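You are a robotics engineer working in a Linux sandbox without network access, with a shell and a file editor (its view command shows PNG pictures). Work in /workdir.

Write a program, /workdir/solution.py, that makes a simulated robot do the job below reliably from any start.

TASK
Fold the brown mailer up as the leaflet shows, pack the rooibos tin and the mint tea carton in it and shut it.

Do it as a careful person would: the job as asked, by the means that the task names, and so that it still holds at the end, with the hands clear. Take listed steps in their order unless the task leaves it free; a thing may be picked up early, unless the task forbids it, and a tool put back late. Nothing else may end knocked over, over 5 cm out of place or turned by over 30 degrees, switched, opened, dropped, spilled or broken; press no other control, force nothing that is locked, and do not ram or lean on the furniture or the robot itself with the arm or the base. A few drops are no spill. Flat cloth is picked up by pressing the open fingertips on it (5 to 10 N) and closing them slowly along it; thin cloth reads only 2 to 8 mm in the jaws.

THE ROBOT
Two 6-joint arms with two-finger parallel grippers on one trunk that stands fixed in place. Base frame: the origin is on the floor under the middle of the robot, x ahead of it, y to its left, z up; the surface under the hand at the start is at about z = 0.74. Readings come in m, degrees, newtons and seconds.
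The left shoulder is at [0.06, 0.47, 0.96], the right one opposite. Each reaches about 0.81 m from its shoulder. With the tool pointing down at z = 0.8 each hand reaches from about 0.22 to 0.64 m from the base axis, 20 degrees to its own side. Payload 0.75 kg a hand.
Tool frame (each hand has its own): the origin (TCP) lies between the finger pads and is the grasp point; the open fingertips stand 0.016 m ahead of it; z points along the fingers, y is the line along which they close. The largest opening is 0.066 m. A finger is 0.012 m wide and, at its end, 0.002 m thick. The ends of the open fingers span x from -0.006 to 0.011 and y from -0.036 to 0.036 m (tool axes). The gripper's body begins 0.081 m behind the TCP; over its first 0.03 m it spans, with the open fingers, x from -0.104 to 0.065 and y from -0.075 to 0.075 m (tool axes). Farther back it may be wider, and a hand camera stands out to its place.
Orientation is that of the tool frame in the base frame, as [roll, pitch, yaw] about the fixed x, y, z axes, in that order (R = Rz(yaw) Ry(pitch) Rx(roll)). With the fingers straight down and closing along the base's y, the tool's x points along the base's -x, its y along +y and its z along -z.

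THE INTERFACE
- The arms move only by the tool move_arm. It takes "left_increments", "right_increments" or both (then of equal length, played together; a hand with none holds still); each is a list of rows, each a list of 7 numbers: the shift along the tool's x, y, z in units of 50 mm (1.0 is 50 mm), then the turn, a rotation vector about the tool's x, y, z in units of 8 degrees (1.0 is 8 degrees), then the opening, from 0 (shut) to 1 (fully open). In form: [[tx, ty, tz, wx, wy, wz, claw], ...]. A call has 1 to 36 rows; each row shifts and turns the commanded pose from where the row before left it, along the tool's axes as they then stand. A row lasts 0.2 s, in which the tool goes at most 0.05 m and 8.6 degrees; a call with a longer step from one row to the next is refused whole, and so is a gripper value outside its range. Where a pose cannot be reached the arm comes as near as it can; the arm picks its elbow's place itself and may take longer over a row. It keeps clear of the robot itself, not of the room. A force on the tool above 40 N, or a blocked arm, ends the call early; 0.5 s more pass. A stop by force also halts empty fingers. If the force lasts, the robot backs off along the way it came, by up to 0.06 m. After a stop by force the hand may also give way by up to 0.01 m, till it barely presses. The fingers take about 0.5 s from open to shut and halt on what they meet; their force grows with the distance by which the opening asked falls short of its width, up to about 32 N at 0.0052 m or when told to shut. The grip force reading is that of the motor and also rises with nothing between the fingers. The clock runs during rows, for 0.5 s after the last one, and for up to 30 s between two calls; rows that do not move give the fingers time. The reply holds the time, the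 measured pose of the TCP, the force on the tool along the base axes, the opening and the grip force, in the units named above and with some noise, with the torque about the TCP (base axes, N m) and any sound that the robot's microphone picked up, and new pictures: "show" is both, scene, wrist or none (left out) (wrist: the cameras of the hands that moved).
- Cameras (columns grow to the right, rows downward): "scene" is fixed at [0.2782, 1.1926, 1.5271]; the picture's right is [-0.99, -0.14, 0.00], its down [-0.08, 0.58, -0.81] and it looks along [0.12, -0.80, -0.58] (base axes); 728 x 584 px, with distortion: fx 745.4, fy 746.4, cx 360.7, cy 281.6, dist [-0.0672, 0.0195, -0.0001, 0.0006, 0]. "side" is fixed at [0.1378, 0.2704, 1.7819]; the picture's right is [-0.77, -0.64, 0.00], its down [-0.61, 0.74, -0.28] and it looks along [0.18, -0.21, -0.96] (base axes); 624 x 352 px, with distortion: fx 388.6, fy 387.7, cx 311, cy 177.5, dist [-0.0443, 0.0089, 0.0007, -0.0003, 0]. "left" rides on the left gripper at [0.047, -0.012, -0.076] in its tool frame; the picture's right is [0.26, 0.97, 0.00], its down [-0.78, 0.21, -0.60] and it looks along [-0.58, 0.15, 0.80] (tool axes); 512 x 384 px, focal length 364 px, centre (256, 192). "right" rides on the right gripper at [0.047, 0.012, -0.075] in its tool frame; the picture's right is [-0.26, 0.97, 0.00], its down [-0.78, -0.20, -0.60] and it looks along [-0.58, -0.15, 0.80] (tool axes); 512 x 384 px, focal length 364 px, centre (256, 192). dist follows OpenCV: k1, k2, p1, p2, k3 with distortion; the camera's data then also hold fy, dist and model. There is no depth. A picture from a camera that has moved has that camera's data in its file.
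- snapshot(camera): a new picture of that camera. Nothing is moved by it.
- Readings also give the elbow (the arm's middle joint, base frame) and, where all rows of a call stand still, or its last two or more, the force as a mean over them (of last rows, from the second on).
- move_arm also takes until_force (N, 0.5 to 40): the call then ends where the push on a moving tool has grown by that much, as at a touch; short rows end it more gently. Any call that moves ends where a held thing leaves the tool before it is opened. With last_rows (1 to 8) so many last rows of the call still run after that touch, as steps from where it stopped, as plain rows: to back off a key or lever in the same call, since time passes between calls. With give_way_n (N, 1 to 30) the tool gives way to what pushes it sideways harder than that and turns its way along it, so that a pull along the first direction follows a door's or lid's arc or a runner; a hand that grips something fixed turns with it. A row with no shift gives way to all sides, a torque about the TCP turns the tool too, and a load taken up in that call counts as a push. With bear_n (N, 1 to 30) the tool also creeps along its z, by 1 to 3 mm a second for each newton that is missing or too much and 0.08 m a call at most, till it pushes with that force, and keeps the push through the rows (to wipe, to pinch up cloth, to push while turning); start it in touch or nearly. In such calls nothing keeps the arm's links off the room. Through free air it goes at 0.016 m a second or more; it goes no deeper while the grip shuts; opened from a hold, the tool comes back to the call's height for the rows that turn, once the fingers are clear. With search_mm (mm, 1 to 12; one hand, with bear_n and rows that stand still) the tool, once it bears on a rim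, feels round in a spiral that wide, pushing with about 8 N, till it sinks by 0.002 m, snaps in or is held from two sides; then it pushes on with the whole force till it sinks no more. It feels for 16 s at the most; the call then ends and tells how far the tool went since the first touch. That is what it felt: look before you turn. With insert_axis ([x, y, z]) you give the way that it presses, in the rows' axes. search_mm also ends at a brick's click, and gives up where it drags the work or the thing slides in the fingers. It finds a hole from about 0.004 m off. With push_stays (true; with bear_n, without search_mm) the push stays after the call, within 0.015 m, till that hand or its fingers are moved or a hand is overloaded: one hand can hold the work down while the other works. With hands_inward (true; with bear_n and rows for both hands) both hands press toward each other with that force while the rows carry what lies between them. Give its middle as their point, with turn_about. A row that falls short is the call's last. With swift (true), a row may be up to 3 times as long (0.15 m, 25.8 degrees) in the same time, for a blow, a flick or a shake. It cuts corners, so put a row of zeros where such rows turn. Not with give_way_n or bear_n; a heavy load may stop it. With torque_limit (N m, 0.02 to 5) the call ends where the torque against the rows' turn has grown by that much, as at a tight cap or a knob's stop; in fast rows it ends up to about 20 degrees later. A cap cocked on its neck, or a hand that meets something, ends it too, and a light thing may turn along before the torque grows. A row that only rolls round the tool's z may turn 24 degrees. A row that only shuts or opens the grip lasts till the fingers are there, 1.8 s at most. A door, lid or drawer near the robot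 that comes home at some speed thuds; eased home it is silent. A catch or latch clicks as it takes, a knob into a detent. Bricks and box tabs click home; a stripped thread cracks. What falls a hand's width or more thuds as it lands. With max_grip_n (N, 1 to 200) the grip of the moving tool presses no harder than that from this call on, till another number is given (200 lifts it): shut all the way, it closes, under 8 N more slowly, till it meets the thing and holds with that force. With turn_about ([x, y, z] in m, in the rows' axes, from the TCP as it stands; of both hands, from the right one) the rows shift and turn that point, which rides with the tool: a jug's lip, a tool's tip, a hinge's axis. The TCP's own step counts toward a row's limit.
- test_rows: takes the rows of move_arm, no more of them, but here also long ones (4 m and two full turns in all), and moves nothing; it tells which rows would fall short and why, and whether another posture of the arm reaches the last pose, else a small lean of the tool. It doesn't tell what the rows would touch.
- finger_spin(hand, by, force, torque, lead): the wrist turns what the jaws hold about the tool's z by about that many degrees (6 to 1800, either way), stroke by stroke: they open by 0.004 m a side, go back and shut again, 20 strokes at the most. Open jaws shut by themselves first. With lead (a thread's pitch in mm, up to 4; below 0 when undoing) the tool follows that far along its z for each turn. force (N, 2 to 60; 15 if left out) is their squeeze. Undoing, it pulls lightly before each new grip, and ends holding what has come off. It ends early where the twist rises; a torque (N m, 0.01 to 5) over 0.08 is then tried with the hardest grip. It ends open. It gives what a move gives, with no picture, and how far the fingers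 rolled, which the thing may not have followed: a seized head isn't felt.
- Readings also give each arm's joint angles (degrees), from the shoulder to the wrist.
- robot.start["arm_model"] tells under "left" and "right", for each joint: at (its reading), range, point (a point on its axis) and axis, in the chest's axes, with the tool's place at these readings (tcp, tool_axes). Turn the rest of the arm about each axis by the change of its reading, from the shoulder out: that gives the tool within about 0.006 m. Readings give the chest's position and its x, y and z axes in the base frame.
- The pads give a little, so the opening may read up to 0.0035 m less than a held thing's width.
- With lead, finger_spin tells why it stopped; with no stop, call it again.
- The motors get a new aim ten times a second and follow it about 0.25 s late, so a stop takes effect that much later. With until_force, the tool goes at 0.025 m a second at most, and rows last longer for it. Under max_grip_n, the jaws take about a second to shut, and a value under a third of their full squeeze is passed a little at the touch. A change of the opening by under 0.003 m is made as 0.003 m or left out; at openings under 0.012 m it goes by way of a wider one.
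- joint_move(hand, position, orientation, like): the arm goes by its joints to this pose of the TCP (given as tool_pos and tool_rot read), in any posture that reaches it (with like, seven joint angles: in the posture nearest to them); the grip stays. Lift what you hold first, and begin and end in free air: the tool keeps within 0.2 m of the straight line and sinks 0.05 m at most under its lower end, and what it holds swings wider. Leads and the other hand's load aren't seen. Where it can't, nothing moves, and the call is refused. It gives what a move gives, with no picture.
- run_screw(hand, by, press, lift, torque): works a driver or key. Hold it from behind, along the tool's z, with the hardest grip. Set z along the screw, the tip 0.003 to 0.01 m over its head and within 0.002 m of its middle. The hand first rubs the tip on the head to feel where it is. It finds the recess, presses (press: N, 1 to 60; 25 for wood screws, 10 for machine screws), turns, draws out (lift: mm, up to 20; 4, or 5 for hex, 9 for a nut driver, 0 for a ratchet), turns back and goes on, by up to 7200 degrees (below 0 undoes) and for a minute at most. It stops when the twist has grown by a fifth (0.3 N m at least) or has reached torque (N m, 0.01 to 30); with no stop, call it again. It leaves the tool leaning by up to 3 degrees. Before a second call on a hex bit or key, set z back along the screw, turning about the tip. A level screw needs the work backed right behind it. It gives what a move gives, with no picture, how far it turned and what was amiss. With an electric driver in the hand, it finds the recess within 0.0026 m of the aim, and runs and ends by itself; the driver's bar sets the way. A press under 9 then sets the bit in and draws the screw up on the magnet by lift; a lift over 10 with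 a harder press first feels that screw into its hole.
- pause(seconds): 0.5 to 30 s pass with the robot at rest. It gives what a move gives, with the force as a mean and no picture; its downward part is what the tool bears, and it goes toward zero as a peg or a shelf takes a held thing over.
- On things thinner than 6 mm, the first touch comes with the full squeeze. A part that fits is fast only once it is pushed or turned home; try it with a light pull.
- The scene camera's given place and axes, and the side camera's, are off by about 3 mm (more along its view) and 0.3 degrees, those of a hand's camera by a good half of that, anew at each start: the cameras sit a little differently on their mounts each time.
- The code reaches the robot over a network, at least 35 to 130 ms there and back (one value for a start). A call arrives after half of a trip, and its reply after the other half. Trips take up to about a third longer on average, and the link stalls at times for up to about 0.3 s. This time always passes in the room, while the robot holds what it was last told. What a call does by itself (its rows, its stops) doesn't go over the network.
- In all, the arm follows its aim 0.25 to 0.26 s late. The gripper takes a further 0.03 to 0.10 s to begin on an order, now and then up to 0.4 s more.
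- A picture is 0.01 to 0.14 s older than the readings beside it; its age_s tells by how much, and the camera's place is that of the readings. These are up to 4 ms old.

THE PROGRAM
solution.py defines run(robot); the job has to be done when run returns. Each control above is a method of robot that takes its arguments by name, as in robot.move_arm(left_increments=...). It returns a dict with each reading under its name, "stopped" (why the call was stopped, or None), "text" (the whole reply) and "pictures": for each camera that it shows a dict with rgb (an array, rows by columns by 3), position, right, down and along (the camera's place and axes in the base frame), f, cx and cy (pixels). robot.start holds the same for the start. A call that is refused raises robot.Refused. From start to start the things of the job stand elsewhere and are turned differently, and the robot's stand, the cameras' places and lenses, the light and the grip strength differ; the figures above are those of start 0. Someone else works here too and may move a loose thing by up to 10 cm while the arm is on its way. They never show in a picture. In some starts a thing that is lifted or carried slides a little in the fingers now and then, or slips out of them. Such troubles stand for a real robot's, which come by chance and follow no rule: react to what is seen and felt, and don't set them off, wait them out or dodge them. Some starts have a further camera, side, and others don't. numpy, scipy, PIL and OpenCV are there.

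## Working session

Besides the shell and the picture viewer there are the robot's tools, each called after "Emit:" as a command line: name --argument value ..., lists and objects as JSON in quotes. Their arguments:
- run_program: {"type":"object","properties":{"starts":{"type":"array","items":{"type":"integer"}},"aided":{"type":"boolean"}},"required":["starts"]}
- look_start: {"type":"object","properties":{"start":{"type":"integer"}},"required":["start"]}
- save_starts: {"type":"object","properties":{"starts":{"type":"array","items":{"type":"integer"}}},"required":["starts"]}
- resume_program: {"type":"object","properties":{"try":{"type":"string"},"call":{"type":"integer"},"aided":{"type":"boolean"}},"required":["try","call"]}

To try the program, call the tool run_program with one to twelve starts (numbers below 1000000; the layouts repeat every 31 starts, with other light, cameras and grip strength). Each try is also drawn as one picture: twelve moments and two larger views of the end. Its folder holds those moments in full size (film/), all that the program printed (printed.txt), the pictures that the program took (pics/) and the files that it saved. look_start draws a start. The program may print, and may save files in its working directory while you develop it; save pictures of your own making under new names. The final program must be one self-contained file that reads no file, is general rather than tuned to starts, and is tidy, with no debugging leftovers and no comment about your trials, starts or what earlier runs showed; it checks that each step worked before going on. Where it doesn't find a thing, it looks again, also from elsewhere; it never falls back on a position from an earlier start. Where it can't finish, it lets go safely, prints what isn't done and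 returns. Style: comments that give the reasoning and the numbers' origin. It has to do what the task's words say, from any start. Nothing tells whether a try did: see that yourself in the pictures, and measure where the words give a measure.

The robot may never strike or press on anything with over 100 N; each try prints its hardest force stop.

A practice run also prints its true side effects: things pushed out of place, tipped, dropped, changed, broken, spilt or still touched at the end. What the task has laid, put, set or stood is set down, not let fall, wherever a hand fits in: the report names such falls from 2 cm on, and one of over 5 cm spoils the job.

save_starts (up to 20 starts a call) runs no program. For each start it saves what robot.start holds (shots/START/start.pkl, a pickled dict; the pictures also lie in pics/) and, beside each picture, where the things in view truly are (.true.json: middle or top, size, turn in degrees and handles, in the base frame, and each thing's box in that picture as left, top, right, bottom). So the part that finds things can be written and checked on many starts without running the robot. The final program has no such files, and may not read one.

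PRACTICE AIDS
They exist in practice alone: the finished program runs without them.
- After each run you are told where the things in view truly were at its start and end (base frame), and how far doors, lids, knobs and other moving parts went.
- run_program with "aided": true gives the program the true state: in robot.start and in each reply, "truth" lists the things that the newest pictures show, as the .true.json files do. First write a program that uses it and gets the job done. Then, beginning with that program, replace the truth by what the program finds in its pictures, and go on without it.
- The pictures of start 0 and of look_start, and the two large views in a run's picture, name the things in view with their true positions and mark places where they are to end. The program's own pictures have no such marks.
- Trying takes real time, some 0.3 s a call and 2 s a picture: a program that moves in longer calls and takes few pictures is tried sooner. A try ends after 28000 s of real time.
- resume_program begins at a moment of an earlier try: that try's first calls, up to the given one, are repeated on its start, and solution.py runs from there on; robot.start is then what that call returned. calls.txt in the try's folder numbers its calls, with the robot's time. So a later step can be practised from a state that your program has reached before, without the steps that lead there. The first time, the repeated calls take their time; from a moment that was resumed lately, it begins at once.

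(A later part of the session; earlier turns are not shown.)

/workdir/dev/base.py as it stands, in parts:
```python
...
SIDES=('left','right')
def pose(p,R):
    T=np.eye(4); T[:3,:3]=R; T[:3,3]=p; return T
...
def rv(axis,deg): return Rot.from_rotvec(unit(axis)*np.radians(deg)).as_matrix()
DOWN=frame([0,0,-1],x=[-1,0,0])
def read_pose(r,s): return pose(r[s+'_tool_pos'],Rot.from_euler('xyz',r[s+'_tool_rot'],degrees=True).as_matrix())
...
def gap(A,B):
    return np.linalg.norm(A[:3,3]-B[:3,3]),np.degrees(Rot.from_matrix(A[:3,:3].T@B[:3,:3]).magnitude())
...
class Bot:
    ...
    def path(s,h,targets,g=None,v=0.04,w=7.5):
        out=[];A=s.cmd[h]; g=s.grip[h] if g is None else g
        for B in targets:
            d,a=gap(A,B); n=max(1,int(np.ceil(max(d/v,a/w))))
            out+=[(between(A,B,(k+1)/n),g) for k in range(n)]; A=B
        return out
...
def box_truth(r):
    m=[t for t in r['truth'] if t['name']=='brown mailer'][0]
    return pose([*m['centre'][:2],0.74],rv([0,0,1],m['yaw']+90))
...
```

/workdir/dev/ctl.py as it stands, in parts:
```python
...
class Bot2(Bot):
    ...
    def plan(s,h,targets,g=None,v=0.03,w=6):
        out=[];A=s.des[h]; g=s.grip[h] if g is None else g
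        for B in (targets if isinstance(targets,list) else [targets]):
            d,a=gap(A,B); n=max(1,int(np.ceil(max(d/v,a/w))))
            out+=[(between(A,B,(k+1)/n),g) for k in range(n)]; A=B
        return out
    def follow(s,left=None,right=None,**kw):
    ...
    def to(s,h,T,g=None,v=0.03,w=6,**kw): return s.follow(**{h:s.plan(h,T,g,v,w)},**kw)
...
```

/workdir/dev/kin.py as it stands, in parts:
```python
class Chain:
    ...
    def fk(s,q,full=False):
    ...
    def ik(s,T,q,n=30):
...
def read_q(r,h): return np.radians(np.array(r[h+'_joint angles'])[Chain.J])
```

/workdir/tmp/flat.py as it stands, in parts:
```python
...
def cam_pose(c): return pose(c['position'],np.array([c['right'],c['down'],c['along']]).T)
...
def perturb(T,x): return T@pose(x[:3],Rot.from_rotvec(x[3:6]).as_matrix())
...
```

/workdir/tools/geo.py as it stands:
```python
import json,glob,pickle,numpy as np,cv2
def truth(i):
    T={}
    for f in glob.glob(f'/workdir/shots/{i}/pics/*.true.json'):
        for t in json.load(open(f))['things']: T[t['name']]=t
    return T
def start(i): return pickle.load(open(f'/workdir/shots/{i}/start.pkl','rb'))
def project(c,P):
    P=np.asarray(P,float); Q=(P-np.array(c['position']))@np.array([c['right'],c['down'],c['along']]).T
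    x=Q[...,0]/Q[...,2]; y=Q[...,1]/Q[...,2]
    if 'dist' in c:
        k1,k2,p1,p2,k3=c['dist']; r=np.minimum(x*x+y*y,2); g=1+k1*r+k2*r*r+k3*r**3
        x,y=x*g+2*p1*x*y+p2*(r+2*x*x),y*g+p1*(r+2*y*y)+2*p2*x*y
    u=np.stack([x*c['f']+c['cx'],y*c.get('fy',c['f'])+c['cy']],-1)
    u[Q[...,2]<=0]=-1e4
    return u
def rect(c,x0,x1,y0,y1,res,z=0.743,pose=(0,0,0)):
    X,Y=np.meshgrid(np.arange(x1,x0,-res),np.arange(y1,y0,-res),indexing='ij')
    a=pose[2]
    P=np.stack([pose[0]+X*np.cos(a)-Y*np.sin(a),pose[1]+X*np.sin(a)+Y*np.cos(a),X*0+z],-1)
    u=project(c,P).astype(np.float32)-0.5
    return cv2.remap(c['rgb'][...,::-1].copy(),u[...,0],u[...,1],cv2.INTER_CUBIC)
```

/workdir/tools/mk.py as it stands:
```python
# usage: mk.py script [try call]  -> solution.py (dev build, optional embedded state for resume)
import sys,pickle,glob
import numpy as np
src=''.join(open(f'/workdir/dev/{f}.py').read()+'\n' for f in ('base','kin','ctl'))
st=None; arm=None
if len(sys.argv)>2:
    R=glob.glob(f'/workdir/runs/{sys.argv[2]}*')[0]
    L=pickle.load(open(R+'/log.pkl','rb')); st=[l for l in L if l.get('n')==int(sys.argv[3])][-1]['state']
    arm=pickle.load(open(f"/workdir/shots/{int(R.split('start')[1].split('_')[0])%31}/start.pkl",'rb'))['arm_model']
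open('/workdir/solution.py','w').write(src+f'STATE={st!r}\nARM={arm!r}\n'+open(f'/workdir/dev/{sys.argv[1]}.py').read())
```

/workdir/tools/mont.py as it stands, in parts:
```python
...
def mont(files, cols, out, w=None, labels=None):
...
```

View /workdir/start0/pics/000_scene.png

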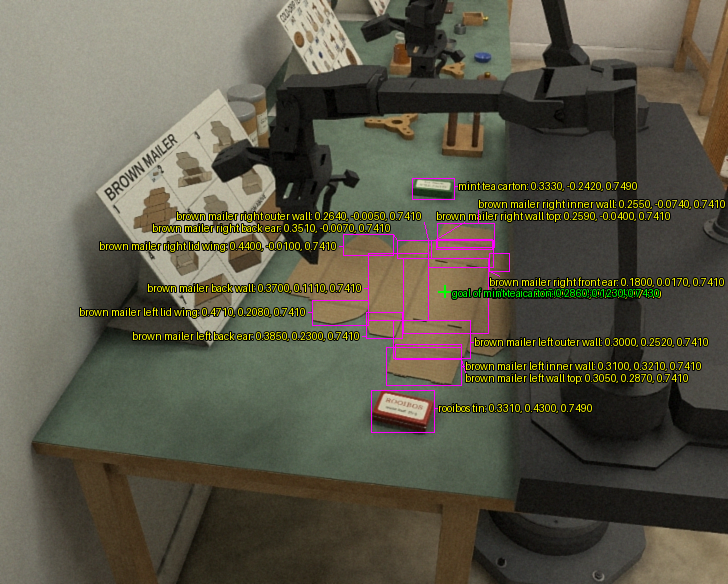

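View /workdir/tmp/mosaic.png

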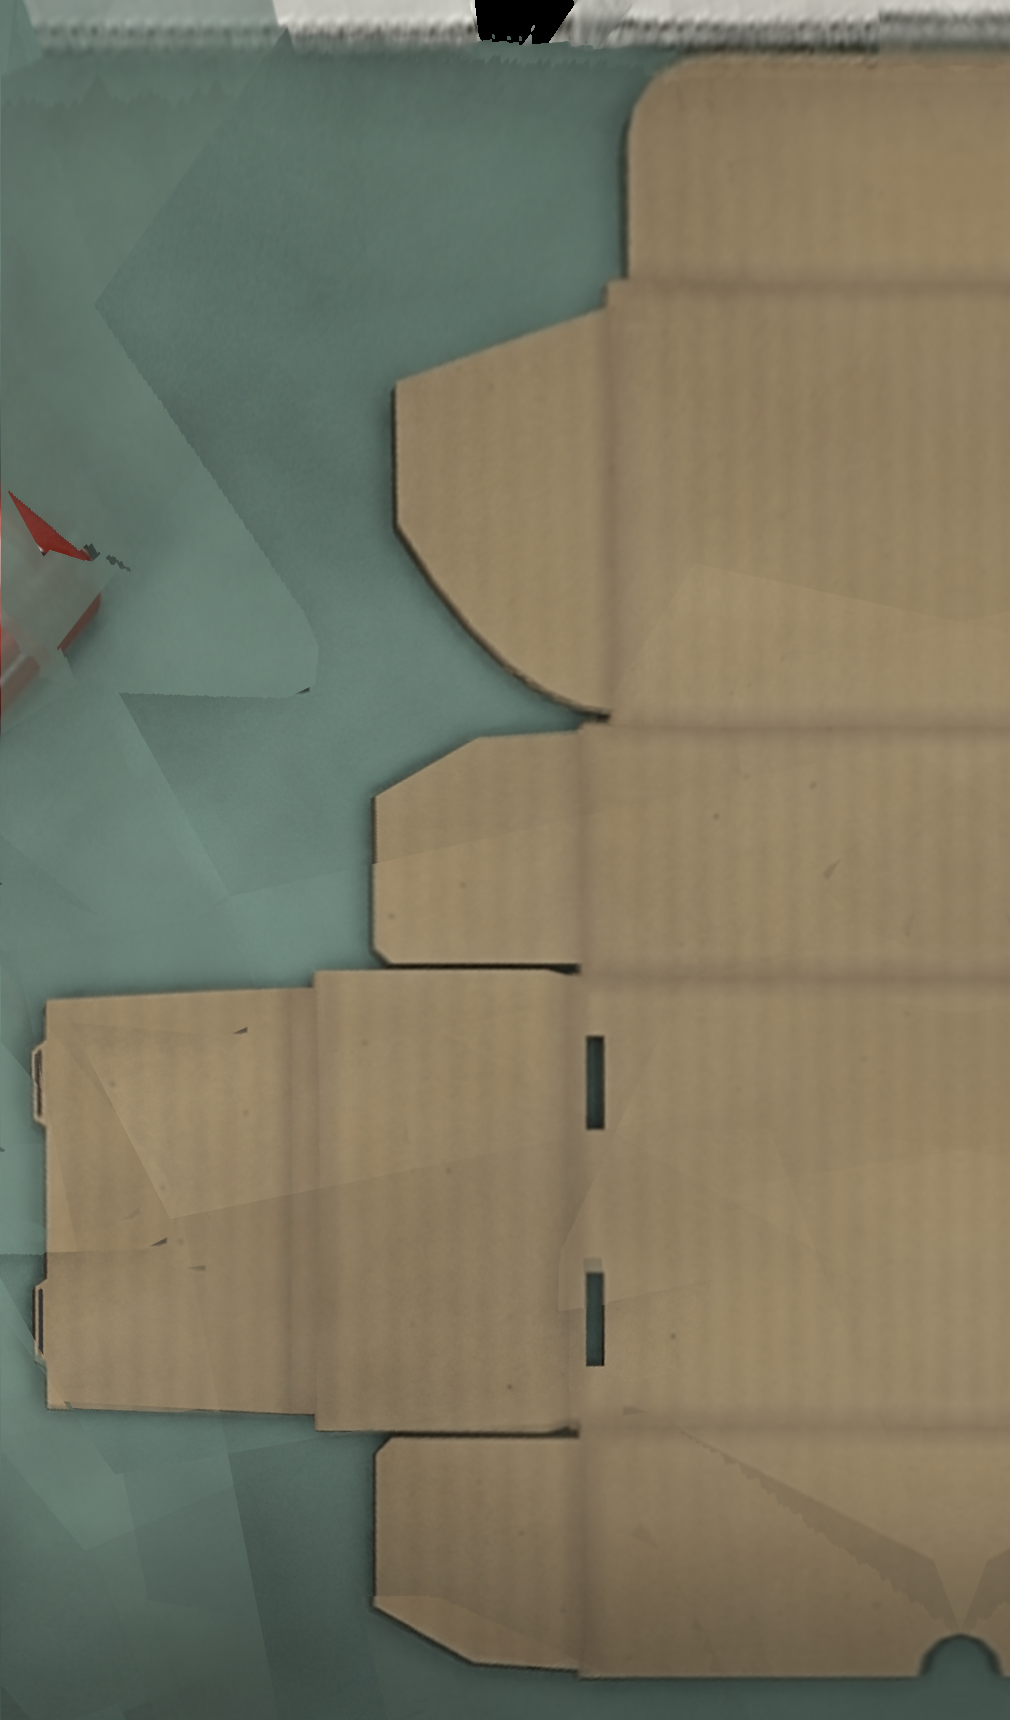

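```bash
cd /workdir && cat > tmp/cal1.py <<'EOF'
exec(open('/workdir/tmp/flat.py').read().split("if __name__")[0])
from scipy.optimize import least_squares
F=pickle.load(open('tmp/fit23.pkl','rb'))
S=start(23); h='left'; ch=Chain(S['arm_model'][h])
print(S['arm_model'][h])
D=[]
for i,(hh,r,T,C,res) in enumerate(F):
    if hh!=h or i==10 or i>16: continue
    M=read_pose(r,h); q=ch.ik(M,read_q(r,h)); Cm=cam_pose(r['pictures'][h]); U,_,V=np.linalg.svd(Cm[:3,:3]); Cm[:3,:3]=U@V
    D.append((q,np.linalg.inv(M)@Cm,T,C,r))
    print(i,np.degrees(q).round(1),((T[:3,3]-Cm[:3,3])*1e3).round(1),np.degrees(Rot.from_matrix(T[:3,:3]@Cm[:3,:3].T).as_rotvec()).round(1),r['pictures'][h].get('age_s'))
print(D[0][1],D[5][1])
def grav(q):
    T,J,P=ch.fk(q,True)
    # lumped masses
    ms=[(1,0.8,(P[1]+P[2])/2),(2,0.9,(P[2]+P[4])/2),(5,0.8,T[:3,3]-0.11*T[:3,2]-0.01*T[:3,0])]
    tau=np.zeros(6)
    for j in range(6):
        for k,m,p in ms:
            if k>=j: tau[j]+=J[3:,j]@np.cross(p-P[j],[0,0,-9.81*m])
    return tau
G=[grav(d[0]) for d in D]
for g in G: print(g.round(2))
def model(x,mode):
    out=[]
    for (q,X,T,C,r),g in zip(D,G):
        dq=x[:6]+(x[15:21]*g if mode>=1 else 0)+(x[21:27]*np.tanh(g/0.03) if mode>=2 else 0)
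        Tm=pose([x[12],x[13],0],np.eye(3))@pose([.33,0,0],rv([0,0,1],np.degrees(x[14])))@pose([-.33,0,0],np.eye(3))@perturb(ch.fk(q+dq)@X,x[6:12])
        E=np.linalg.inv(T)@Tm; out.append(np.r_[E[:3,3],Rot.from_matrix(E[:3,:3]).as_rotvec()])
    return np.array(out)
sig=np.r_[[.05]*6,[.002]*3,[.004]*3,.0004,.0004,.006,[.005,.005,.005,.03,.03,.03],[.02]*6]
for mode in (0,1,2):
    def f(y):
        e=model(y*sig,mode); return np.r_[np.concatenate([np.linalg.cholesky(np.linalg.inv(d[3]+np.diag([.0005**2]*3+[.003**2]*3))).T@v for d,v in zip(D,e)]),y]
    s=least_squares(f,np.zeros(len(sig))); x=s.x*sig; e=model(x,mode)
    print('mode',mode,'cost',s.cost,'off',np.degrees(x[:6]).round(2),'mount',(x[6:9]*1e3).round(1),np.degrees(x[9:12]).round(2),'comp',np.degrees(x[15:21]).round(2),'lash',np.degrees(x[21:27]).round(2))
    print(np.c_[e[:,:3]*1e3,np.degrees(e[:,3:])].round(1))
EOF
python3 tmp/cal1.py
```

```text
{'at': [50.84, 11.22, 0.0, 78.37, -0.01, 91.08, 50.75], 'range': [[-175.0, 175.0], [-104.0, 70.0], [0.0, 0.0], [2.0, 178.0], [-175.0, 175.0], [-105.0, 126.0], [-175.0, 175.0]], 'point': [[0.06, 0.47, -0.048], [0.06, 0.47, 0.0], [0.06, 0.47, 0.0], [0.1338, 0.3795, 0.2827], [0.2601, 0.2244, 0.2841], [0.3232, 0.1469, 0.2848], [0.3224, 0.1478, 0.1801]], 'axis': [[0.0, 0.0, -1.0], [0.7753, 0.6315, 0.0], [0.0, 0.0, 0.0], [0.7753, 0.6315, 0.0], [-0.6315, 0.7753, -0.0071], [0.7753, 0.6315, 0.0002], [0.0073, -0.0093, 0.9999]], 'slides': [False, False, False, False, False, False, False], 'tcp': [0.3218, 0.1487, 0.0851], 'tool_axes': [[-1.0, 0.0007, 0.0065], [0.0008, 1.0, 0.0093], [-0.0065, 0.0093, -0.9999]]}
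0 [54.5 19.9 86.  -0.  74.1 56.4] [ 2.4  1.2 -6.3] [ 4.1 -2.3 -2. ] 0.086
1 [ 46.6  35.8  50.4  15.3 106.8  51.1] [-1.3 -2.9 -8.4] [ 4.3 -2.1 -1. ] 0.081
2 [ 40.9  61.9  15.5  18.6 119.7  19.7] [-10.3  -0.4 -15.4] [ 6.2 -0.3 -0.2] 0.086
3 [45.1 35.4 83.3  0.1 62.3 46.9] [  9.5 -13.6   6.3] [ 2.9 -3.9 -2.6] 0.1
4 [ 51.8  29.9 102.6  -0.1  49.2  53.9] [ 4.6  0.9 -3. ] [ 3.3 -1.  -3.9] 0.105
5 [ 42.4  17.9 109.9  -0.3  50.9 -45.2] [ 5.  -4.1  0. ] [ 3.8 -0.8 -3.2] 0.084
6 [ 52.9  19.3 112.4  -0.3  47.2 -34.7] [11.3 -5.   1.6] [ 4.  -0.4 -3.9] 0.098
7 [ 24.6  27.1 116.9  70.7  38.2 -33.5] [-6.6 -6.5 -5.1] [ 1.6 -0.3 -5.2] 0.081
8 [ 16.   27.4 133.   94.1  51.6 -67.3] [-7.3 -8.8 -2. ] [ 0.  -0.5 -5.1] 0.095
9 [ 19.4  36.3  98.7  66.   46.4 -27.8] [-6.4 -6.7 -1.4] [ 2.2  0.6 -4.4] 0.1
11 [ 42.4  15.1 107.3  32.6  41.  -67. ] [-0.6 -4.2 -5.2] [ 3.  -0.8 -3.4] 0.084
12 [ 60.7  54.4  34.2 -11.1 111.3 -29.5] [ 2.2 -3.9  0.8] [ 3.4 -2.4 -0.4] 0.099
13 [ 59.2  57.6  34.2  -9.3 104.9  60.3] [ 0.8  1.3 -3. ] [ 3.7 -2.4 -1.1] 0.105
14 [ 46.6  34.9  76.6  -0.1  70.4 -86.3] [ 3.1 -5.7 -0.5] [ 3.9 -1.3 -2.1] 0.096
15 [ 36.9  67.1  11.8  18.  119.5 -89.7] [-7.  -0.3 -3.8] [ 4.1 -0.8 -0.7] 0.097
16 [  50.4   49.5   53.2    1.2   94.4 -175. ] [-0.  -0.8 -1.8] [ 3.6 -1.6 -1.4] 0.093
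[[ 0.256  -0.7763 -0.576   0.0487]
 [ 0.9667  0.2068  0.1509 -0.0124]
 [ 0.002  -0.5955  0.8034 -0.0737]
 [ 0.      0.      0.      1.    ]] [[ 0.2558 -0.775  -0.5779  0.0469]
 [ 0.9667  0.2054  0.1524 -0.0141]
 [ 0.0006 -0.5977  0.8017 -0.0737]
 [ 0.      0.      0.      1.    ]]
[0.   6.84 3.58 0.06 0.04 0.  ]
[ 0.    8.17  3.56 -0.12 -0.11 -0.  ]
[ 0.    9.48  3.45 -0.18 -0.12  0.02]
[ 0.    7.85  3.27  0.05  0.04 -0.  ]
[ 0.    6.88  2.74  0.05  0.03 -0.  ]
[ 0.    6.04  2.98 -0.04  0.07 -0.  ]
[ 0.    6.02  2.82 -0.03  0.08 -0.  ]
[ 0.    6.35  2.44 -0.22 -0.2   0.05]
[ 0.    5.42  1.49 -0.18 -0.51  0.06]
[ 0.    7.52  2.87 -0.31 -0.17  0.06]
[ 0.    6.19  3.4  -0.25  0.16  0.  ]
[ 0.    9.24  3.5   0.09 -0.17 -0.  ]
[ 0.    9.39  3.51  0.18 -0.16 -0.03]
[ 0.    7.95  3.4  -0.07 -0.02  0.  ]
[ 0.    9.55  3.38 -0.26 -0.21  0.02]
[ 0.    8.8   3.31 -0.02 -0.28  0.  ]
mode 0 cost 1118.3895229412328 off [ 1.11  1.17 -1.69 -4.3   2.28  0.23] mount [-0.5 -0.5  2. ] [-0.21 -0.01  0.05] comp [0. 0. 0. 0. 0. 0.] lash [0. 0. 0. 0. 0. 0.]
[[ -3.2   0.8  -1.2  -0.2  -0.1  -0.3]
 [  0.3   1.4  -0.1  -0.1   0.1  -0. ]
 [ -1.    9.1  -6.6  -1.9  -1.4   0.1]
 [ 13.2 -11.7   6.7   1.8   1.2   1.2]
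 [ -2.1  -4.1   0.1  -0.7   0.1  -0.3]
 [  0.4   0.1   0.1  -0.3   0.2   0.2]
 [ -6.1  -2.3   0.8  -1.1   1.1   0.3]
 [ -0.5   1.8   1.1   0.4  -0.5  -0.3]
 [  0.7   3.2   0.9   0.6  -0.6  -0.3]
 [  3.6  -0.4   4.1   0.1  -1.    0.6]
 [  1.1   2.8   0.2   0.   -0.4   0.4]
 [ -4.4  -1.7  -0.2  -0.1   0.7  -0.1]
 [ -2.4  -2.1   0.1  -0.5   0.4  -0.7]
 [ -1.5  -0.1  -0.8   0.2   0.2   0.3]
 [  2.    1.4  -2.5   0.4   0.4  -0.1]
 [  0.6  -0.8   1.1   0.1  -0.6  -0.4]]
mode 1 cost 1078.1813077328636 off [ 1.09  0.29 -0.88 -4.33  2.34  0.14] mount [-0.4 -0.7  2.3] [-0.12  0.02  0.04] comp [ 0.    0.11 -0.29 -0.86 -0.11  3.33] lash [0. 0. 0. 0. 0. 0.]
[[ -3.3   2.2  -2.   -0.3  -0.3  -0.4]
 [  0.5   1.5  -0.4   0.   -0.1   0. ]
 [ -0.8   8.7  -5.5  -1.7  -1.5   0.1]
 [ 13.3 -11.2   7.    1.8   1.1   1.3]
 [ -1.6  -3.8   0.1  -0.7   0.1  -0.2]
 [  0.8   0.7  -0.8  -0.4   0.2   0.3]
 [ -5.7  -2.   -0.   -1.2   1.1   0.4]
 [ -1.    1.7   0.5   0.5  -0.5  -0.6]
 [  0.3   2.2  -0.6   0.7  -0.5  -0.6]
 [  2.9  -0.4   4.1   0.2  -1.    0.3]
 [  1.3   4.7   0.2  -0.2  -0.4   0.5]
 [ -4.   -2.    0.6   0.    0.8  -0.1]
 [ -2.4  -2.5   1.4  -0.5   0.5  -0.5]
 [ -1.   -0.1  -1.1   0.2   0.3   0.4]
 [  2.4   0.3  -1.4   0.3   0.3  -0.1]
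 [  0.6  -1.5   1.6   0.2  -0.6  -0.4]]
mode 2 cost 1017.0986959713558 off [ 1.06  0.04 -0.52 -4.3   2.39  0.07] mount [-0.5 -0.8  2.5] [-0.1  -0.02  0.02] comp [ 0.    0.13 -0.32  0.09  2.94 -0.82] lash [-0.    0.01 -0.08 -0.15 -0.68  0.53]
[[ -3.7   2.6  -1.5  -0.5  -0.7  -0.6]
 [  1.5   1.4  -0.9   0.3   0.1   0.3]
 [ -0.5   8.6  -6.1  -1.3  -1.3   0.1]
 [ 12.9 -10.8   7.5   1.6   0.8   1.2]
 [ -1.7  -3.4   0.4  -0.8  -0.2  -0.3]
 [  0.9   1.   -0.3  -0.8   0.3   0.4]
 [ -5.6  -1.8   0.4  -1.5   1.1   0.4]
 [ -1.3   1.4  -0.2   0.7  -0.4  -0.8]
 [  1.4   2.4  -0.    0.3   0.2  -0.5]
 [  2.7  -0.8   3.5   0.5  -0.9   0.2]
 [  1.5   4.8   0.1  -0.3  -0.4   0.6]
 [ -3.7  -2.3   0.1   0.3   0.7  -0. ]
 [ -1.6  -2.3   1.4  -0.4   0.5  -0.1]
 [ -2.1  -0.2  -1.3   0.2  -0.1   0.1]
 [  2.1   0.4  -1.6   0.4   0.3  -0.4]
 [  0.6  -1.5   1.6   0.2  -0.6  -0.3]]
```

```bash
cd /workdir && cat >> tmp/cal1.py <<'EOF'
print('X variation')
for d in D:
    X=d[1]; print((X[:3,3]*1e3).round(1),np.degrees(Rot.from_matrix(X[:3,:3]@D[0][1][:3,:3].T).as_rotvec()).round(2), np.sqrt(np.diag(d[3]))[:3].round(4)*1e3)
print({k:v for k,v in D[0][4]['pictures']['left'].items() if k!='rgb'})
print(D[0][4]['text'])
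EOF
python3 tmp/cal1.py | sed -n '/X variation/,$p' | cut -c1-900
```

```text
X variation
[ 48.7 -12.4 -73.7] [0. 0. 0.] [1.  1.4 0.4]
[ 48.1 -12.5 -73.2] [ 0.02 -0.08 -0.01] [1.3 1.8 0.4]
[ 47.7 -12.8 -73.2] [-0.03 -0.13  0.05] [0.6 0.9 0.3]
[ 48.7 -12.2 -73.4] [-0.02 -0.07 -0.04] [0.6 0.8 0.5]
[ 48.7 -12.5 -73.5] [-0.04 -0.08  0.02] [0.5 0.5 0.2]
[ 46.9 -14.1 -73.7] [-0.11 -0.13  0.01] [0.3 0.5 0.3]
[ 47.2 -14.2 -73.8] [-0.12 -0.13 -0.05] [0.5 0.7 0.2]
[ 48.5 -11.6 -74.2] [-0.03 -0.07 -0.05] [0.3 0.5 0.5]
[ 48.8 -10.7 -74.6] [-0.01 -0.09  0.04] [0.2 0.2 0.2]
[ 48.6 -11.2 -74.4] [-0.01 -0.04 -0.01] [0.4 0.4 0.4]
[ 48.1 -13.9 -73.9] [-0.1  -0.17  0.02] [1.5 1.1 0.5]
[ 46.9 -14.  -74. ] [-0.12 -0.14 -0.03] [0.5 0.5 0.1]
[ 48.4 -13.2 -73.9] [ 0.   -0.06  0.05] [0.5 1.  0.4]
[ 46.2 -13.4 -73.5] [-0.16 -0.09  0.04] [0.5 0.5 0.3]
[ 46.8 -13.  -73.2] [-0.24 -0.06  0.05] [0.7 0.6 0.3]
[ 46.7 -11.3 -73.9] [-0.17 -0.01 -0.03] [1.1 1.2 0.4]
{'position': array([0.2713, 0.0924, 1.0136]), 'right': array([-0.2879,  0.9576, -0.0024]), 'down': array([0.768 , 0.2323, 0.5968]), 'along': array([ 0.5721,  0.1699, -0.8023]), 'f': 364.4, 'cx': 256.0, 'cy': 192.0, 'age_s': 0.086}
clock: 4.9
left_tool_pos: [0.3197, 0.1064, 0.94]
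left_tool_rot: [-180.0, 0.1, -178.1]
left_contact_force: [-6.4, 9.8, -2.3]
left_moment: [-0.25, -0.11, 0.01]
left_gripper_width: 0.066
left_grasp_force: 0.1
left_joint angles: [54.5, 19.9, 0.0, 86.0, 0.0, 74.1, 56.3]
left_elbow: [0.1517, 0.3409, 1.2217]
right_tool_pos: [0.328, -0.3588, 0.9331]
right_tool_rot: [179.3, 0.4, 179.9]
right_contact_force: [8.2, 4.5, 0.5]
right_moment: [-0.14, 0.2, 0.02]
right_gripper_width: 0.066
right_grasp_force: 0.0
right_joint angles: [22.2, -7.7, 0.0, 123.9, 0.5, 63.2, 22.0]
right_elbow: [0.0769, -0.4629, 1.265]
left joints allow a turn about the tool's z of: [230.0, -110.0]
chest position: [-0.0001, 0.0001, 0.9599]
chest axes: [[1.0, 0.0, 0.0], [0.0, 1.0, 0.0], [0.0, 0.0, 1.0]]
```

```bash
cd /workdir && cat > tmp/t.py <<'EOF'
exec(open('/workdir/tmp/flat.py').read().split("if __name__")[0])
ims=[];lab=[]
for i in range(31):
    S=start(i); o=''
    for h in SIDES:
        c=S['pictures'][h]; X=np.linalg.inv(read_pose(S,h))@cam_pose(c)
        o+=f" {h[0]} f={c['f']} c={c['cx']},{c['cy']} p={(X[:3,3]*1e3).round(1)} a={X[:3,2].round(3)} r={X[:3,0].round(3)}"
    if i<14: print(i,o)
    if i<12:
        c=S['pictures']['left']; im=c['rgb'][...,::-1]
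        g=(255*(im/255.)**0.6).astype(np.uint8)
        ims.append(np.hstack([g[50:130,90:170],g[110:190,340:420]]).copy()); lab.append(i)
mont(ims,3,'tmp/m.png',480,lab)
EOF
python3 tmp/t.py
```

```text
0  l f=364.4 c=256.0,192.0 p=[ 47.5 -11.2 -74.2] a=[-0.577  0.155  0.802] r=[ 0.256  0.967 -0.003] r f=364.4 c=256.0,192.0 p=[ 47.1  12.6 -75.2] a=[-0.578 -0.151  0.802] r=[-0.255  0.967 -0.002]
1  l f=364.4 c=256.0,192.0 p=[ 48.4 -12.2 -73.9] a=[-0.576  0.154  0.803] r=[ 0.258  0.966 -0.   ] r f=364.4 c=256.0,192.0 p=[ 47.4  12.8 -75.5] a=[-0.577 -0.151  0.803] r=[-0.254  0.967 -0.001]
2  l f=364.4 c=256.0,192.0 p=[ 48.7 -12.8 -73.7] a=[-0.576  0.151  0.803] r=[0.255 0.967 0.001] r f=364.4 c=256.0,192.0 p=[ 47.5  12.4 -75.2] a=[-0.576 -0.153  0.803] r=[-0.256  0.967  0.   ]
3  l f=364.4 c=256.0,192.0 p=[ 47.8 -13.4 -73.9] a=[-0.576  0.152  0.803] r=[ 0.256  0.967 -0.   ] r f=364.4 c=256.0,192.0 p=[ 47.2  12.4 -75.4] a=[-0.576 -0.152  0.803] r=[-0.257  0.966 -0.001]
4  l f=364.4 c=256.0,192.0 p=[ 46.5 -11.7 -74.3] a=[-0.578  0.153  0.802] r=[0.256 0.967 0.   ] r f=364.4 c=256.0,192.0 p=[ 47.1  12.6 -75.1] a=[-0.577 -0.154  0.802] r=[-0.257  0.966  0.001]
5  l f=364.4 c=256.0,192.0 p=[ 47.4 -11.4 -74. ] a=[-0.575  0.154  0.803] r=[ 0.257  0.967 -0.001] r f=364.4 c=256.0,192.0 p=[ 47.2  12.7 -75.3] a=[-0.576 -0.152  0.803] r=[-0.255  0.967 -0.   ]
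6  l f=364.4 c=256.0,192.0 p=[ 48.4 -12.3 -73.9] a=[-0.577  0.151  0.803] r=[0.256 0.967 0.002] r f=364.4 c=256.0,192.0 p=[ 47.3  12.5 -75. ] a=[-0.577 -0.155  0.802] r=[-0.257  0.966  0.002]
7  l f=364.4 c=256.0,192.0 p=[ 47.2 -13.9 -73.6] a=[-0.579  0.152  0.801] r=[0.256 0.967 0.002] r f=364.4 c=256.0,192.0 p=[ 47.1  12.2 -75.1] a=[-0.579 -0.153  0.801] r=[-0.256  0.967 -0.   ]
8  l f=364.4 c=256.0,192.0 p=[ 45.8 -12.2 -73.9] a=[-0.577  0.153  0.802] r=[ 0.255  0.967 -0.001] r f=364.4 c=256.0,192.0 p=[ 47.   12.4 -75.2] a=[-0.577 -0.153  0.802] r=[-0.257  0.966  0.   ]
9  l f=364.4 c=256.0,192.0 p=[ 46.3 -13.7 -73.9] a=[-0.576  0.153  0.803] r=[ 0.257  0.967 -0.   ] r f=364.4 c=256.0,192.0 p=[ 47.   11.8 -75.2] a=[-0.576 -0.153  0.803] r=[-0.256  0.967  0.   ]
10  l f=364.4 c=256.0,192.0 p=[ 47.2 -11.  -73.8] a=[-0.578  0.152  0.802] r=[0.256 0.967 0.001] r f=364.4 c=256.0,192.0 p=[ 46.9  12.9 -75.2] a=[-0.578 -0.153  0.802] r=[-0.257  0.966 -0.001]
11  l f=364.4 c=256.0,192.0 p=[ 46.3 -11.9 -74.4] a=[-0.578  0.154  0.802] r=[ 0.257  0.966 -0.   ] r f=364.4 c=256.0,192.0 p=[ 46.8  12.5 -75.3] a=[-0.578 -0.153  0.802] r=[-0.256  0.967  0.   ]
12  l f=364.4 c=256.0,192.0 p=[ 48.2 -13.2 -73.9] a=[-0.577  0.152  0.802] r=[0.256 0.967 0.001] r f=364.4 c=256.0,192.0 p=[ 47.4  12.5 -75.2] a=[-0.577 -0.153  0.802] r=[-0.256  0.967 -0.001]
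13  l f=364.4 c=256.0,192.0 p=[ 48.2 -13.  -73.8] a=[-0.577  0.153  0.802] r=[0.257 0.966 0.001] r f=364.4 c=256.0,192.0 p=[ 47.5  12.6 -75.3] a=[-0.578 -0.153  0.802] r=[-0.255  0.967  0.001]
```

View /workdir/tmp/m.png

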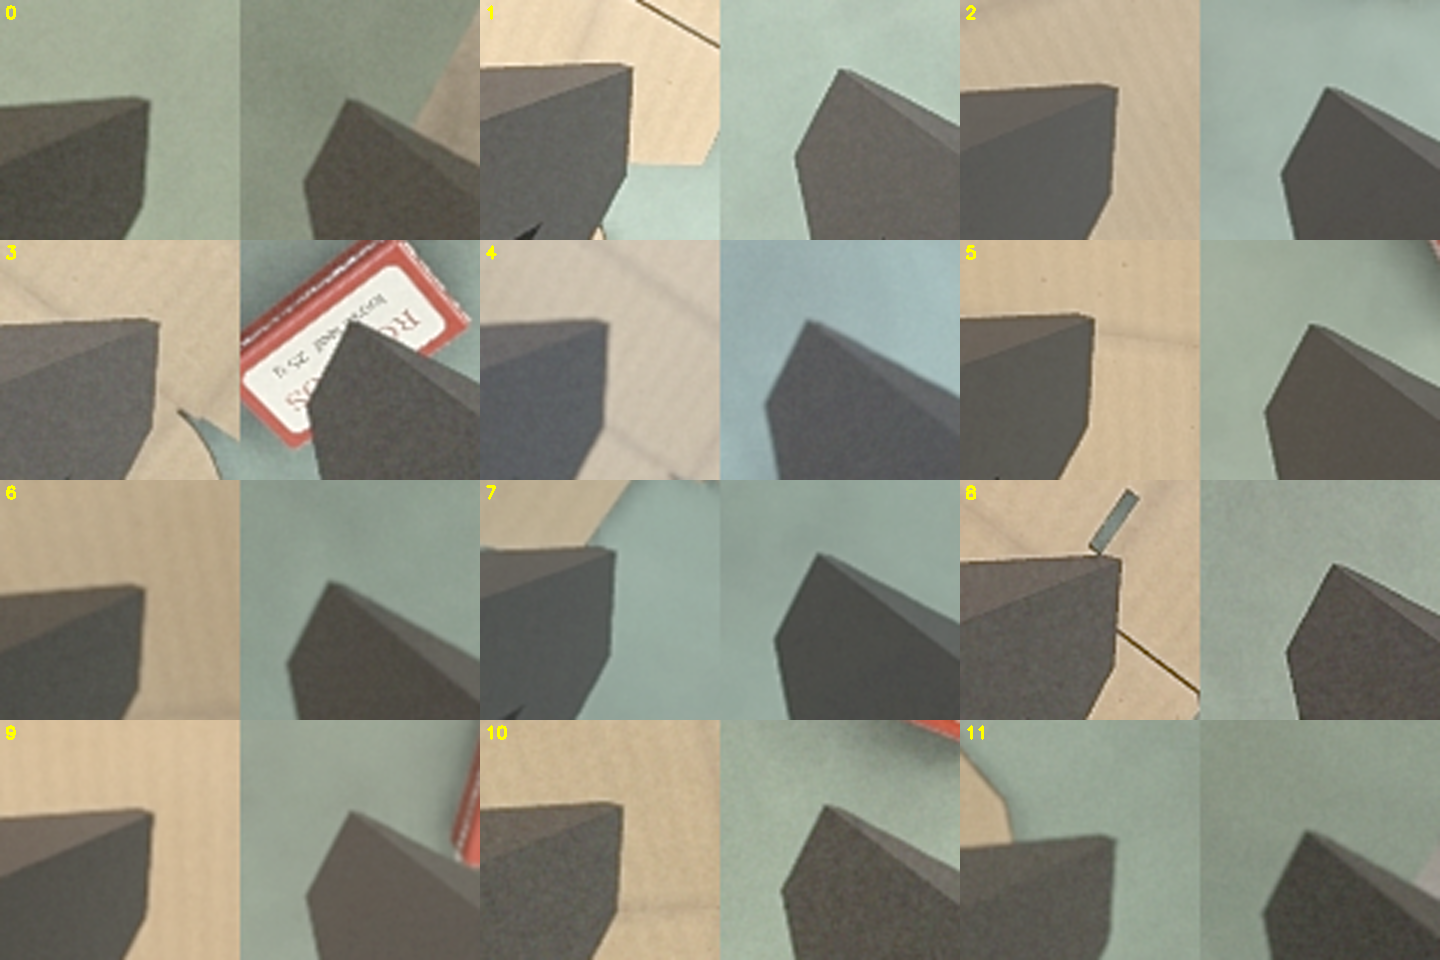

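```bash
cd /workdir && cat > dev/e6.py <<'EOF'
def mirror(T):
    M=np.diag([1,-1,1.]); return pose(M@T[:3,3],M@T[:3,:3]@M)
def tilt(az,deg,yaw):
    return rv([np.sin(np.radians(az)),-np.cos(np.radians(az)),0],deg)@rv([0,0,1],yaw)@DOWN
HULL=np.array([[x,y,z] for x in (-.104,.065) for y in (-.075,.075) for z in (-.081,-.13)]+[[0,.036,.016],[0,-.036,.016]])
def job(b):
    B=box_truth(b.r); rng=np.random.default_rng(1)
    park=pose([0.30,0.50,0.98],DOWN)
    b.follow(left=b.plan('left',park),right=b.plan('right',mirror(park)))
    for h in SIDES:
        n=0; c=b.chain[h]; s=1 if h=='left' else -1
        while n<45:
            R=tilt(rng.uniform(-180,180),rng.uniform(0,55),rng.uniform(-180,180))
            aim=B[:3,:3]@[rng.uniform(-.08,.15),s*rng.uniform(0,.17),0]+B[:3,3]
            along=R@[-.577,.153*s,.802]; cam=aim-along*rng.uniform(.17,.3)
            if along[2]>-0.6: continue
            T=pose(cam-R@[.047,-.012*s,-.075],R)
            if gap(T,b.des[h])[1]>70: continue
            q=b.qd[h].copy(); ok=True
            for U,_ in b.plan(h,T):
                q2=c.ik(U,q); H=HULL@U[:3,:3].T+U[:3,3]
                if gap(c.fk(q2),U)[0]>1e-4 or (q2<c.lim[:,0]+.15).any() or (q2>c.lim[:,1]-.15).any() or abs(q2-q).max()>.25 or abs(q2[4])<.35 or q2[2]<.3 or H[:,2].min()<.775 or H[:,0].max()>.57 or ((H[:,0]<.23)&(H[:,2]<.92)).any(): ok=False; break
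                q=q2
            if not ok: continue
            p=b.plan(h,T); r=b.follow(**{h:p+[p[-1]]*3},show='wrist',tag='view'); n+=1
            odd=[k for k in r if 'reach' in k or 'leant' in k]
            if odd: print('ODD',odd)
        b.to(h,pose(b.des[h][:3,3]*[1,1,0]+[0,0,.98],b.des[h][:3,:3]))
        P=park if h=='left' else mirror(park)
        q=c.ik(P,np.radians([30*s,10,90,0,80,30*s])); q0=b.qd[h].copy()
        b.follow(**{h:[(c.fk(q0+(q-q0)*t),1) for t in np.linspace(0,1,30)]})
EOF
python3 tools/mk.py e6; python3 - <<'EOF'
import sys; sys.path.insert(0,'/workdir/tools')
from geo import *
for i in range(31):
    T=truth(i); m=T['brown mailer']; S=start(i)
    print(i,m['centre'][:2],m['yaw']+90,'tin',T['rooibos tin']['centre'][:2],T['rooibos tin']['yaw'],'carton',T['mint tea carton']['centre'][:2],T['mint tea carton']['yaw'],'side' in S['pictures'], S['arm_model']['left']['point'][1], S['arm_model']['right']['point'][1])
EOF
```

```text
0 [0.282, 0.124] -8.0 tin [0.331, 0.43] 171.0 carton [0.333, -0.242] -3.0 True [0.06, 0.47, 0.0] [0.06, -0.47, 0.0]
1 [0.319, -0.058] -15.0 tin [0.275, 0.24] 85.0 carton [0.474, -0.326] 26.0 True [0.06, 0.47, 0.0] [0.06, -0.47, 0.0]
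2 [0.322, -0.033] 29.0 tin [0.361, 0.34] 55.0 carton [0.502, -0.291] 86.0 True [0.06, 0.47, 0.0] [0.06, -0.47, 0.0]
3 [0.276, -0.098] -28.0 tin [0.405, 0.172] -31.0 carton [0.392, -0.418] 130.0 True [0.06, 0.47, 0.0] [0.06, -0.47, 0.0]
4 [0.312, -0.03] -23.0 tin [0.482, 0.321] -158.0 carton [0.253, -0.307] -173.0 True [0.06, 0.47, 0.0] [0.06, -0.47, 0.0]
5 [0.319, -0.059] 4.0 tin [0.387, 0.291] 49.0 carton [0.462, -0.34] 59.0 True [0.06, 0.47, 0.0] [0.06, -0.47, 0.0]
6 [0.307, -0.007] 17.0 tin [0.368, 0.352] 49.0 carton [0.287, -0.315] 172.0 True [0.06, 0.47, 0.0] [0.06, -0.47, 0.0]
7 [0.33, 0.035] -28.0 tin [0.23, 0.249] 11.0 carton [0.245, -0.286] 89.0 True [0.06, 0.47, 0.0] [0.06, -0.47, 0.0]
8 [0.336, -0.042] -26.0 tin [0.239, 0.307] 78.0 carton [0.342, -0.293] 42.0 True [0.06, 0.47, 0.0] [0.06, -0.47, 0.0]
9 [0.299, -0.002] 8.0 tin [0.412, 0.345] 14.0 carton [0.445, -0.3] 177.0 True [0.06, 0.47, 0.0] [0.06, -0.47, 0.0]
10 [0.374, -0.091] 21.0 tin [0.345, 0.251] -3.0 carton [0.341, -0.385] 109.0 True [0.06, 0.47, 0.0] [0.06, -0.47, 0.0]
11 [0.354, 0.094] 7.0 tin [0.331, 0.455] -171.0 carton [0.4, -0.228] -47.0 True [0.06, 0.47, 0.0] [0.06, -0.47, 0.0]
12 [0.324, -0.135] -34.0 tin [0.475, 0.134] 116.0 carton [0.32, -0.421] -47.0 True [0.06, 0.47, 0.0] [0.06, -0.47, 0.0]
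13 [0.292, 0.003] -14.0 tin [0.378, 0.35] 60.0 carton [0.375, -0.289] 169.0 True [0.06, 0.47, 0.0] [0.06, -0.47, 0.0]
14 [0.298, 0.042] -31.0 tin [0.253, 0.346] 160.0 carton [0.378, -0.339] -125.0 True [0.06, 0.47, 0.0] [0.06, -0.47, 0.0]
15 [0.375, -0.126] -12.0 tin [0.425, 0.18] 27.0 carton [0.453, -0.42] 146.0 True [0.06, 0.47, 0.0] [0.06, -0.47, 0.0]
16 [0.327, -0.076] 15.0 tin [0.401, 0.263] 117.0 carton [0.439, -0.484] 57.0 True [0.06, 0.47, 0.0] [0.06, -0.47, 0.0]
17 [0.361, -0.008] 33.0 tin [0.352, 0.271] 124.0 carton [0.422, -0.3] -146.0 True [0.06, 0.47, 0.0] [0.06, -0.47, 0.0]
18 [0.304, -0.007] 2.0 tin [0.378, 0.31] -57.0 carton [0.396, -0.294] 32.0 True [0.06, 0.47, 0.0] [0.06, -0.47, 0.0]
19 [0.344, -0.124] -20.0 tin [0.31, 0.145] -112.0 carton [0.455, -0.421] -29.0 True [0.06, 0.47, 0.0] [0.06, -0.47, 0.0]
20 [0.354, 0.12] 21.0 tin [0.436, 0.439] 22.0 carton [0.393, -0.224] 28.0 True [0.06, 0.47, 0.0] [0.06, -0.47, 0.0]
21 [0.324, -0.055] -6.0 tin [0.338, 0.246] -173.0 carton [0.456, -0.327] -73.0 True [0.06, 0.47, 0.0] [0.06, -0.47, 0.0]
22 [0.292, -0.039] 18.0 tin [0.452, 0.313] -122.0 carton [0.443, -0.437] 72.0 True [0.06, 0.47, 0.0] [0.06, -0.47, 0.0]
23 [0.354, 0.008] 2.0 tin [0.506, 0.273] -129.0 carton [0.276, -0.292] -69.0 True [0.06, 0.47, 0.0] [0.06, -0.47, 0.0]
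24 [0.327, -0.025] -30.0 tin [0.235, 0.39] -20.0 carton [0.335, -0.406] -157.0 True [0.06, 0.47, 0.0] [0.06, -0.47, 0.0]
25 [0.325, 0.105] -18.0 tin [0.403, 0.47] -167.0 carton [0.332, -0.321] 45.0 True [0.06, 0.47, 0.0] [0.06, -0.47, 0.0]
26 [0.36, -0.132] -8.0 tin [0.296, 0.188] 3.0 carton [0.542, -0.437] -166.0 True [0.06, 0.47, 0.0] [0.06, -0.47, 0.0]
27 [0.271, 0.002] 25.0 tin [0.294, 0.313] 172.0 carton [0.477, -0.262] -79.0 True [0.06, 0.47, 0.0] [0.06, -0.47, 0.0]
28 [0.295, -0.032] 2.0 tin [0.349, 0.355] -101.0 carton [0.44, -0.235] -109.0 True [0.06, 0.47, 0.0] [0.06, -0.47, 0.0]
29 [0.305, 0.089] -24.0 tin [0.305, 0.388] 151.0 carton [0.328, -0.229] -1.0 True [0.06, 0.47, 0.0] [0.06, -0.47, 0.0]
30 [0.377, -0.146] -13.0 tin [0.321, 0.265] 64.0 carton [0.473, -0.399] -134.0 True [0.06, 0.47, 0.0] [0.06, -0.47, 0.0]
```

Emit:
run_program --starts '[5,23]' --aided true

```text
start 5: the program ran to its end; ended at 284 s after 95 calls; force stops 0; side effects: none; picture: runs/011_start5/film.png
truly, at the start (base frame, m): brown mailer middle [0.319, -0.059, 0.741], turned -86.0 degrees; rooibos tin middle [0.387, 0.291, 0.749], turned 49.0 degrees; brown mailer inside top [0.323, -0.059, 0.743], turned -86.0 degrees; mint tea carton middle [0.462, -0.34, 0.749], turned 59.0 degrees; brown mailer right back ear middle [0.413, -0.173, 0.741], turned to 0.0 degrees (shut 90.0, open 0.0); brown mailer right outer wall middle [0.327, -0.189, 0.741], turned to -0.0 degrees (shut 90.0, open 0.0); brown mailer right wall top middle [0.33, -0.224, 0.741], turned to 0.0 degrees (shut 90.0, open 0.0); brown mailer left wall top middle [0.307, 0.105, 0.741], turned to 0.0 degrees (shut 90.0, open 0.0); brown mailer left outer wall middle [0.31, 0.07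, 0.741], turned to -0.0 degrees (shut 90.0, open 0.0); brown mailer left back ear middle [0.397, 0.066, 0.741], turned to 0.0 degrees (shut 90.0, open 0.0); brown mailer left inner wall middle [0.305, 0.139, 0.741], turned to 0.0 degrees (shut 90.0, open 0.0); brown mailer right inner wall middle [0.332, -0.258, 0.741], turned to 0.0 degrees (shut 90.0, open 0.0); brown mailer right lid wing middle [0.501, -0.157, 0.741], turned to 0.0 degrees (shut 90.0, open 0.0); brown mailer right front ear middle [0.24, -0.185, 0.741], turned to -0.0 degrees (shut 90.0, open 0.0); brown mailer back wall middle [0.407, -0.053, 0.741], turned to -0.0 degrees (shut 90.0, open 0.0); brown mailer left front ear middle [0.224, 0.054, 0.741], turned to -0.0 degrees (shut 90.0, open 0.0)
truly, at the end (base frame, m): brown mailer middle [0.319, -0.059, 0.741], turned -86.0 degrees; rooibos tin middle [0.387, 0.291, 0.749], turned 49.0 degrees; brown mailer inside top [0.323, -0.059, 0.743], turned -86.0 degrees; mint tea carton middle [0.462, -0.34, 0.749], turned 59.0 degrees; thick post middle [0.305, -0.648, 0.808], turned -90.0 degrees; thin post middle [0.249, -0.648, 0.8], turned -90.0 degrees; thick post middle [0.305, -0.7, 0.808], turned -90.0 degrees; thin post middle [0.249, -0.7, 0.8], turned -90.0 degrees; thick post middle [0.305, -0.752, 0.808], turned -90.0 degrees; post block middle [0.277, -0.7, 0.749], turned -90.0 degrees; thin post middle [0.249, -0.752, 0.8], turned -90.0 degrees; brown mailer right inner wall middle [0.332, -0.258, 0.741], turned to 0.0 degrees (shut 90.0, open 0.0); brown mailer right wall top middle [0.33, -0.224, 0.741], turned to 0.0 degrees (shut 90.0, open 0.0); large oak shelf middle [0.464, -0.77, 0.747], turned -90.0 degrees; brown mailer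 right outer wall middle [0.327, -0.189, 0.741], turned to -0.0 degrees (shut 90.0, open 0.0); brown mailer right front ear middle [0.24, -0.185, 0.741], turned to -0.0 degrees (shut 90.0, open 0.0)
truly, parts that move: brown mailer right back ear turns from 90 (shut) to 0 (open) degrees: 0 at the start, 0 to 0 on the way, 0 at the end; brown mailer right outer wall turns from 90 (shut) to 0 (open) degrees: -0 at the start, -0 to -0 on the way, -0 at the end; brown mailer right wall top turns from 90 (shut) to 0 (open) degrees: 0 at the start, 0 to 0 on the way, 0 at the end; brown mailer left wall top turns from 90 (shut) to 0 (open) degrees: 0 at the start, 0 to 0 on the way, 0 at the end; brown mailer left outer wall turns from 90 (shut) to 0 (open) degrees: -0 at the start, -0 to -0 on the way, -0 at the end; brown mailer left back ear turns from 90 (shut) to 0 (open) degrees: 0 at the start, 0 to 0 on the way, 0 at the end; brown mailer left inner wall turns from 90 (shut) to 0 (open) degrees: 0 at the start, 0 to 0 on the way, 0 at the end; brown mailer right inner wall turns from 90 (shut) to 0 (open) degrees: 0 at the start, 0 to 0 on the way, 0 at the end

start 23: the program ran to its end; ended at 282 s after 95 calls; force stops 0; side effects: none; picture: runs/011_start23/film.png
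truly, at the start (base frame, m): brown mailer middle [0.354, 0.008, 0.741], turned -88.0 degrees; rooibos tin middle [0.506, 0.273, 0.749], turned -129.0 degrees; brown mailer inside top [0.358, 0.008, 0.743], turned -88.0 degrees; mint tea carton middle [0.276, -0.292, 0.749], turned -69.0 degrees; brown mailer left outer wall middle [0.351, 0.138, 0.741], turned to -0.0 degrees (shut 90.0, open 0.0); brown mailer left wall top middle [0.35, 0.173, 0.741], turned to 0.0 degrees (shut 90.0, open 0.0); brown mailer left inner wall middle [0.349, 0.207, 0.741], turned to 0.0 degrees (shut 90.0, open 0.0); brown mailer left front ear middle [0.265, 0.126, 0.741], turned to -0.0 degrees (shut 90.0, open 0.0); brown mailer right wall top middle [0.359, -0.156, 0.741], turned to 0.0 degrees (shut 90.0, open 0.0); brown mailer right front ear middle [0.271, -0.114, 0.741], turned to -0.0 degrees (shut 90.0, open 0.0); brown mailer right outer wall middle [0.358, -0.122, 0.741], turned to -0.0 degrees (shut 90.0, open 0.0); brown mailer right inner wall middle [0.36, -0.191, 0.741], turned to 0.0 degrees (shut 90.0, open 0.0); brown mailer left back ear middle [0.438, 0.131, 0.741], turned to 0.0 degrees (shut 90.0, open 0.0); brown mailer right back ear middle [0.444, -0.109, 0.741], turned to 0.0 degrees (shut 90.0, open 0.0); brown mailer front wall middle [0.267, 0.006, 0.741], turned to 0.0 degrees (shut 90.0, open 0.0); brown mailer back wall middle [0.443, 0.011, 0.741], turned to -0.0 degrees (shut 90.0, open 0.0)
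truly, at the end (base frame, m): brown mailer middle [0.354, 0.008, 0.741], turned -88.0 degrees; rooibos tin middle [0.506, 0.273, 0.749], turned -129.0 degrees; brown mailer inside top [0.358, 0.008, 0.743], turned -88.0 degrees; mint tea carton middle [0.276, -0.292, 0.749], turned -69.0 degrees; thick post middle [0.305, -0.498, 0.808], turned -90.0 degrees; thick post middle [0.305, -0.55, 0.808], turned -90.0 degrees; thin post middle [0.249, -0.498, 0.8], turned -90.0 degrees; thin post middle [0.249, -0.55, 0.8], turned -90.0 degrees; thick post middle [0.305, -0.602, 0.808], turned -90.0 degrees; thin post middle [0.249, -0.602, 0.8], turned -90.0 degrees; post block middle [0.277, -0.55, 0.749], turned -90.0 degrees; small carafe middle [0.247, -0.7, 0.779], turned -90.0 degrees; large oak shelf middle [0.464, -0.62, 0.747], turned -90.0 degrees; brown mailer left inner wall middle [0.349, 0.207, 0.741], turned to 0.0 degrees (shut 90.0, open 0.0); brown mailer right inner wall middle [0.36, -0.191, 0.741], turned to 0.0 degrees (shut 90.0, open 0.0); brown mailer left wall top middle [0.35, 0.173, 0.741], turned to 0.0 degrees (shut 90.0, open 0.0)
truly, parts that move: brown mailer left outer wall turns from 90 (shut) to 0 (open) degrees: -0 at the start, -0 to -0 on the way, -0 at the end; brown mailer left wall top turns from 90 (shut) to 0 (open) degrees: 0 at the start, 0 to 0 on the way, 0 at the end; brown mailer left inner wall turns from 90 (shut) to 0 (open) degrees: 0 at the start, 0 to 0 on the way, 0 at the end; brown mailer left front ear turns from 90 (shut) to 0 (open) degrees: -0 at the start, -0 to -0 on the way, -0 at the end; brown mailer right wall top turns from 90 (shut) to 0 (open) degrees: 0 at the start, 0 to 0 on the way, 0 at the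 end; brown mailer right front ear turns from 90 (shut) to 0 (open) degrees: -0 at the start, -0 to -0 on the way, -0 at the end; brown mailer right outer wall turns from 90 (shut) to 0 (open) degrees: -0 at the start, -0 to -0 on the way, -0 at the end; brown mailer right inner wall turns from 90 (shut) to 0 (open) degrees: 0 at the start, 0 to 0 on the way, 0 at the end
```

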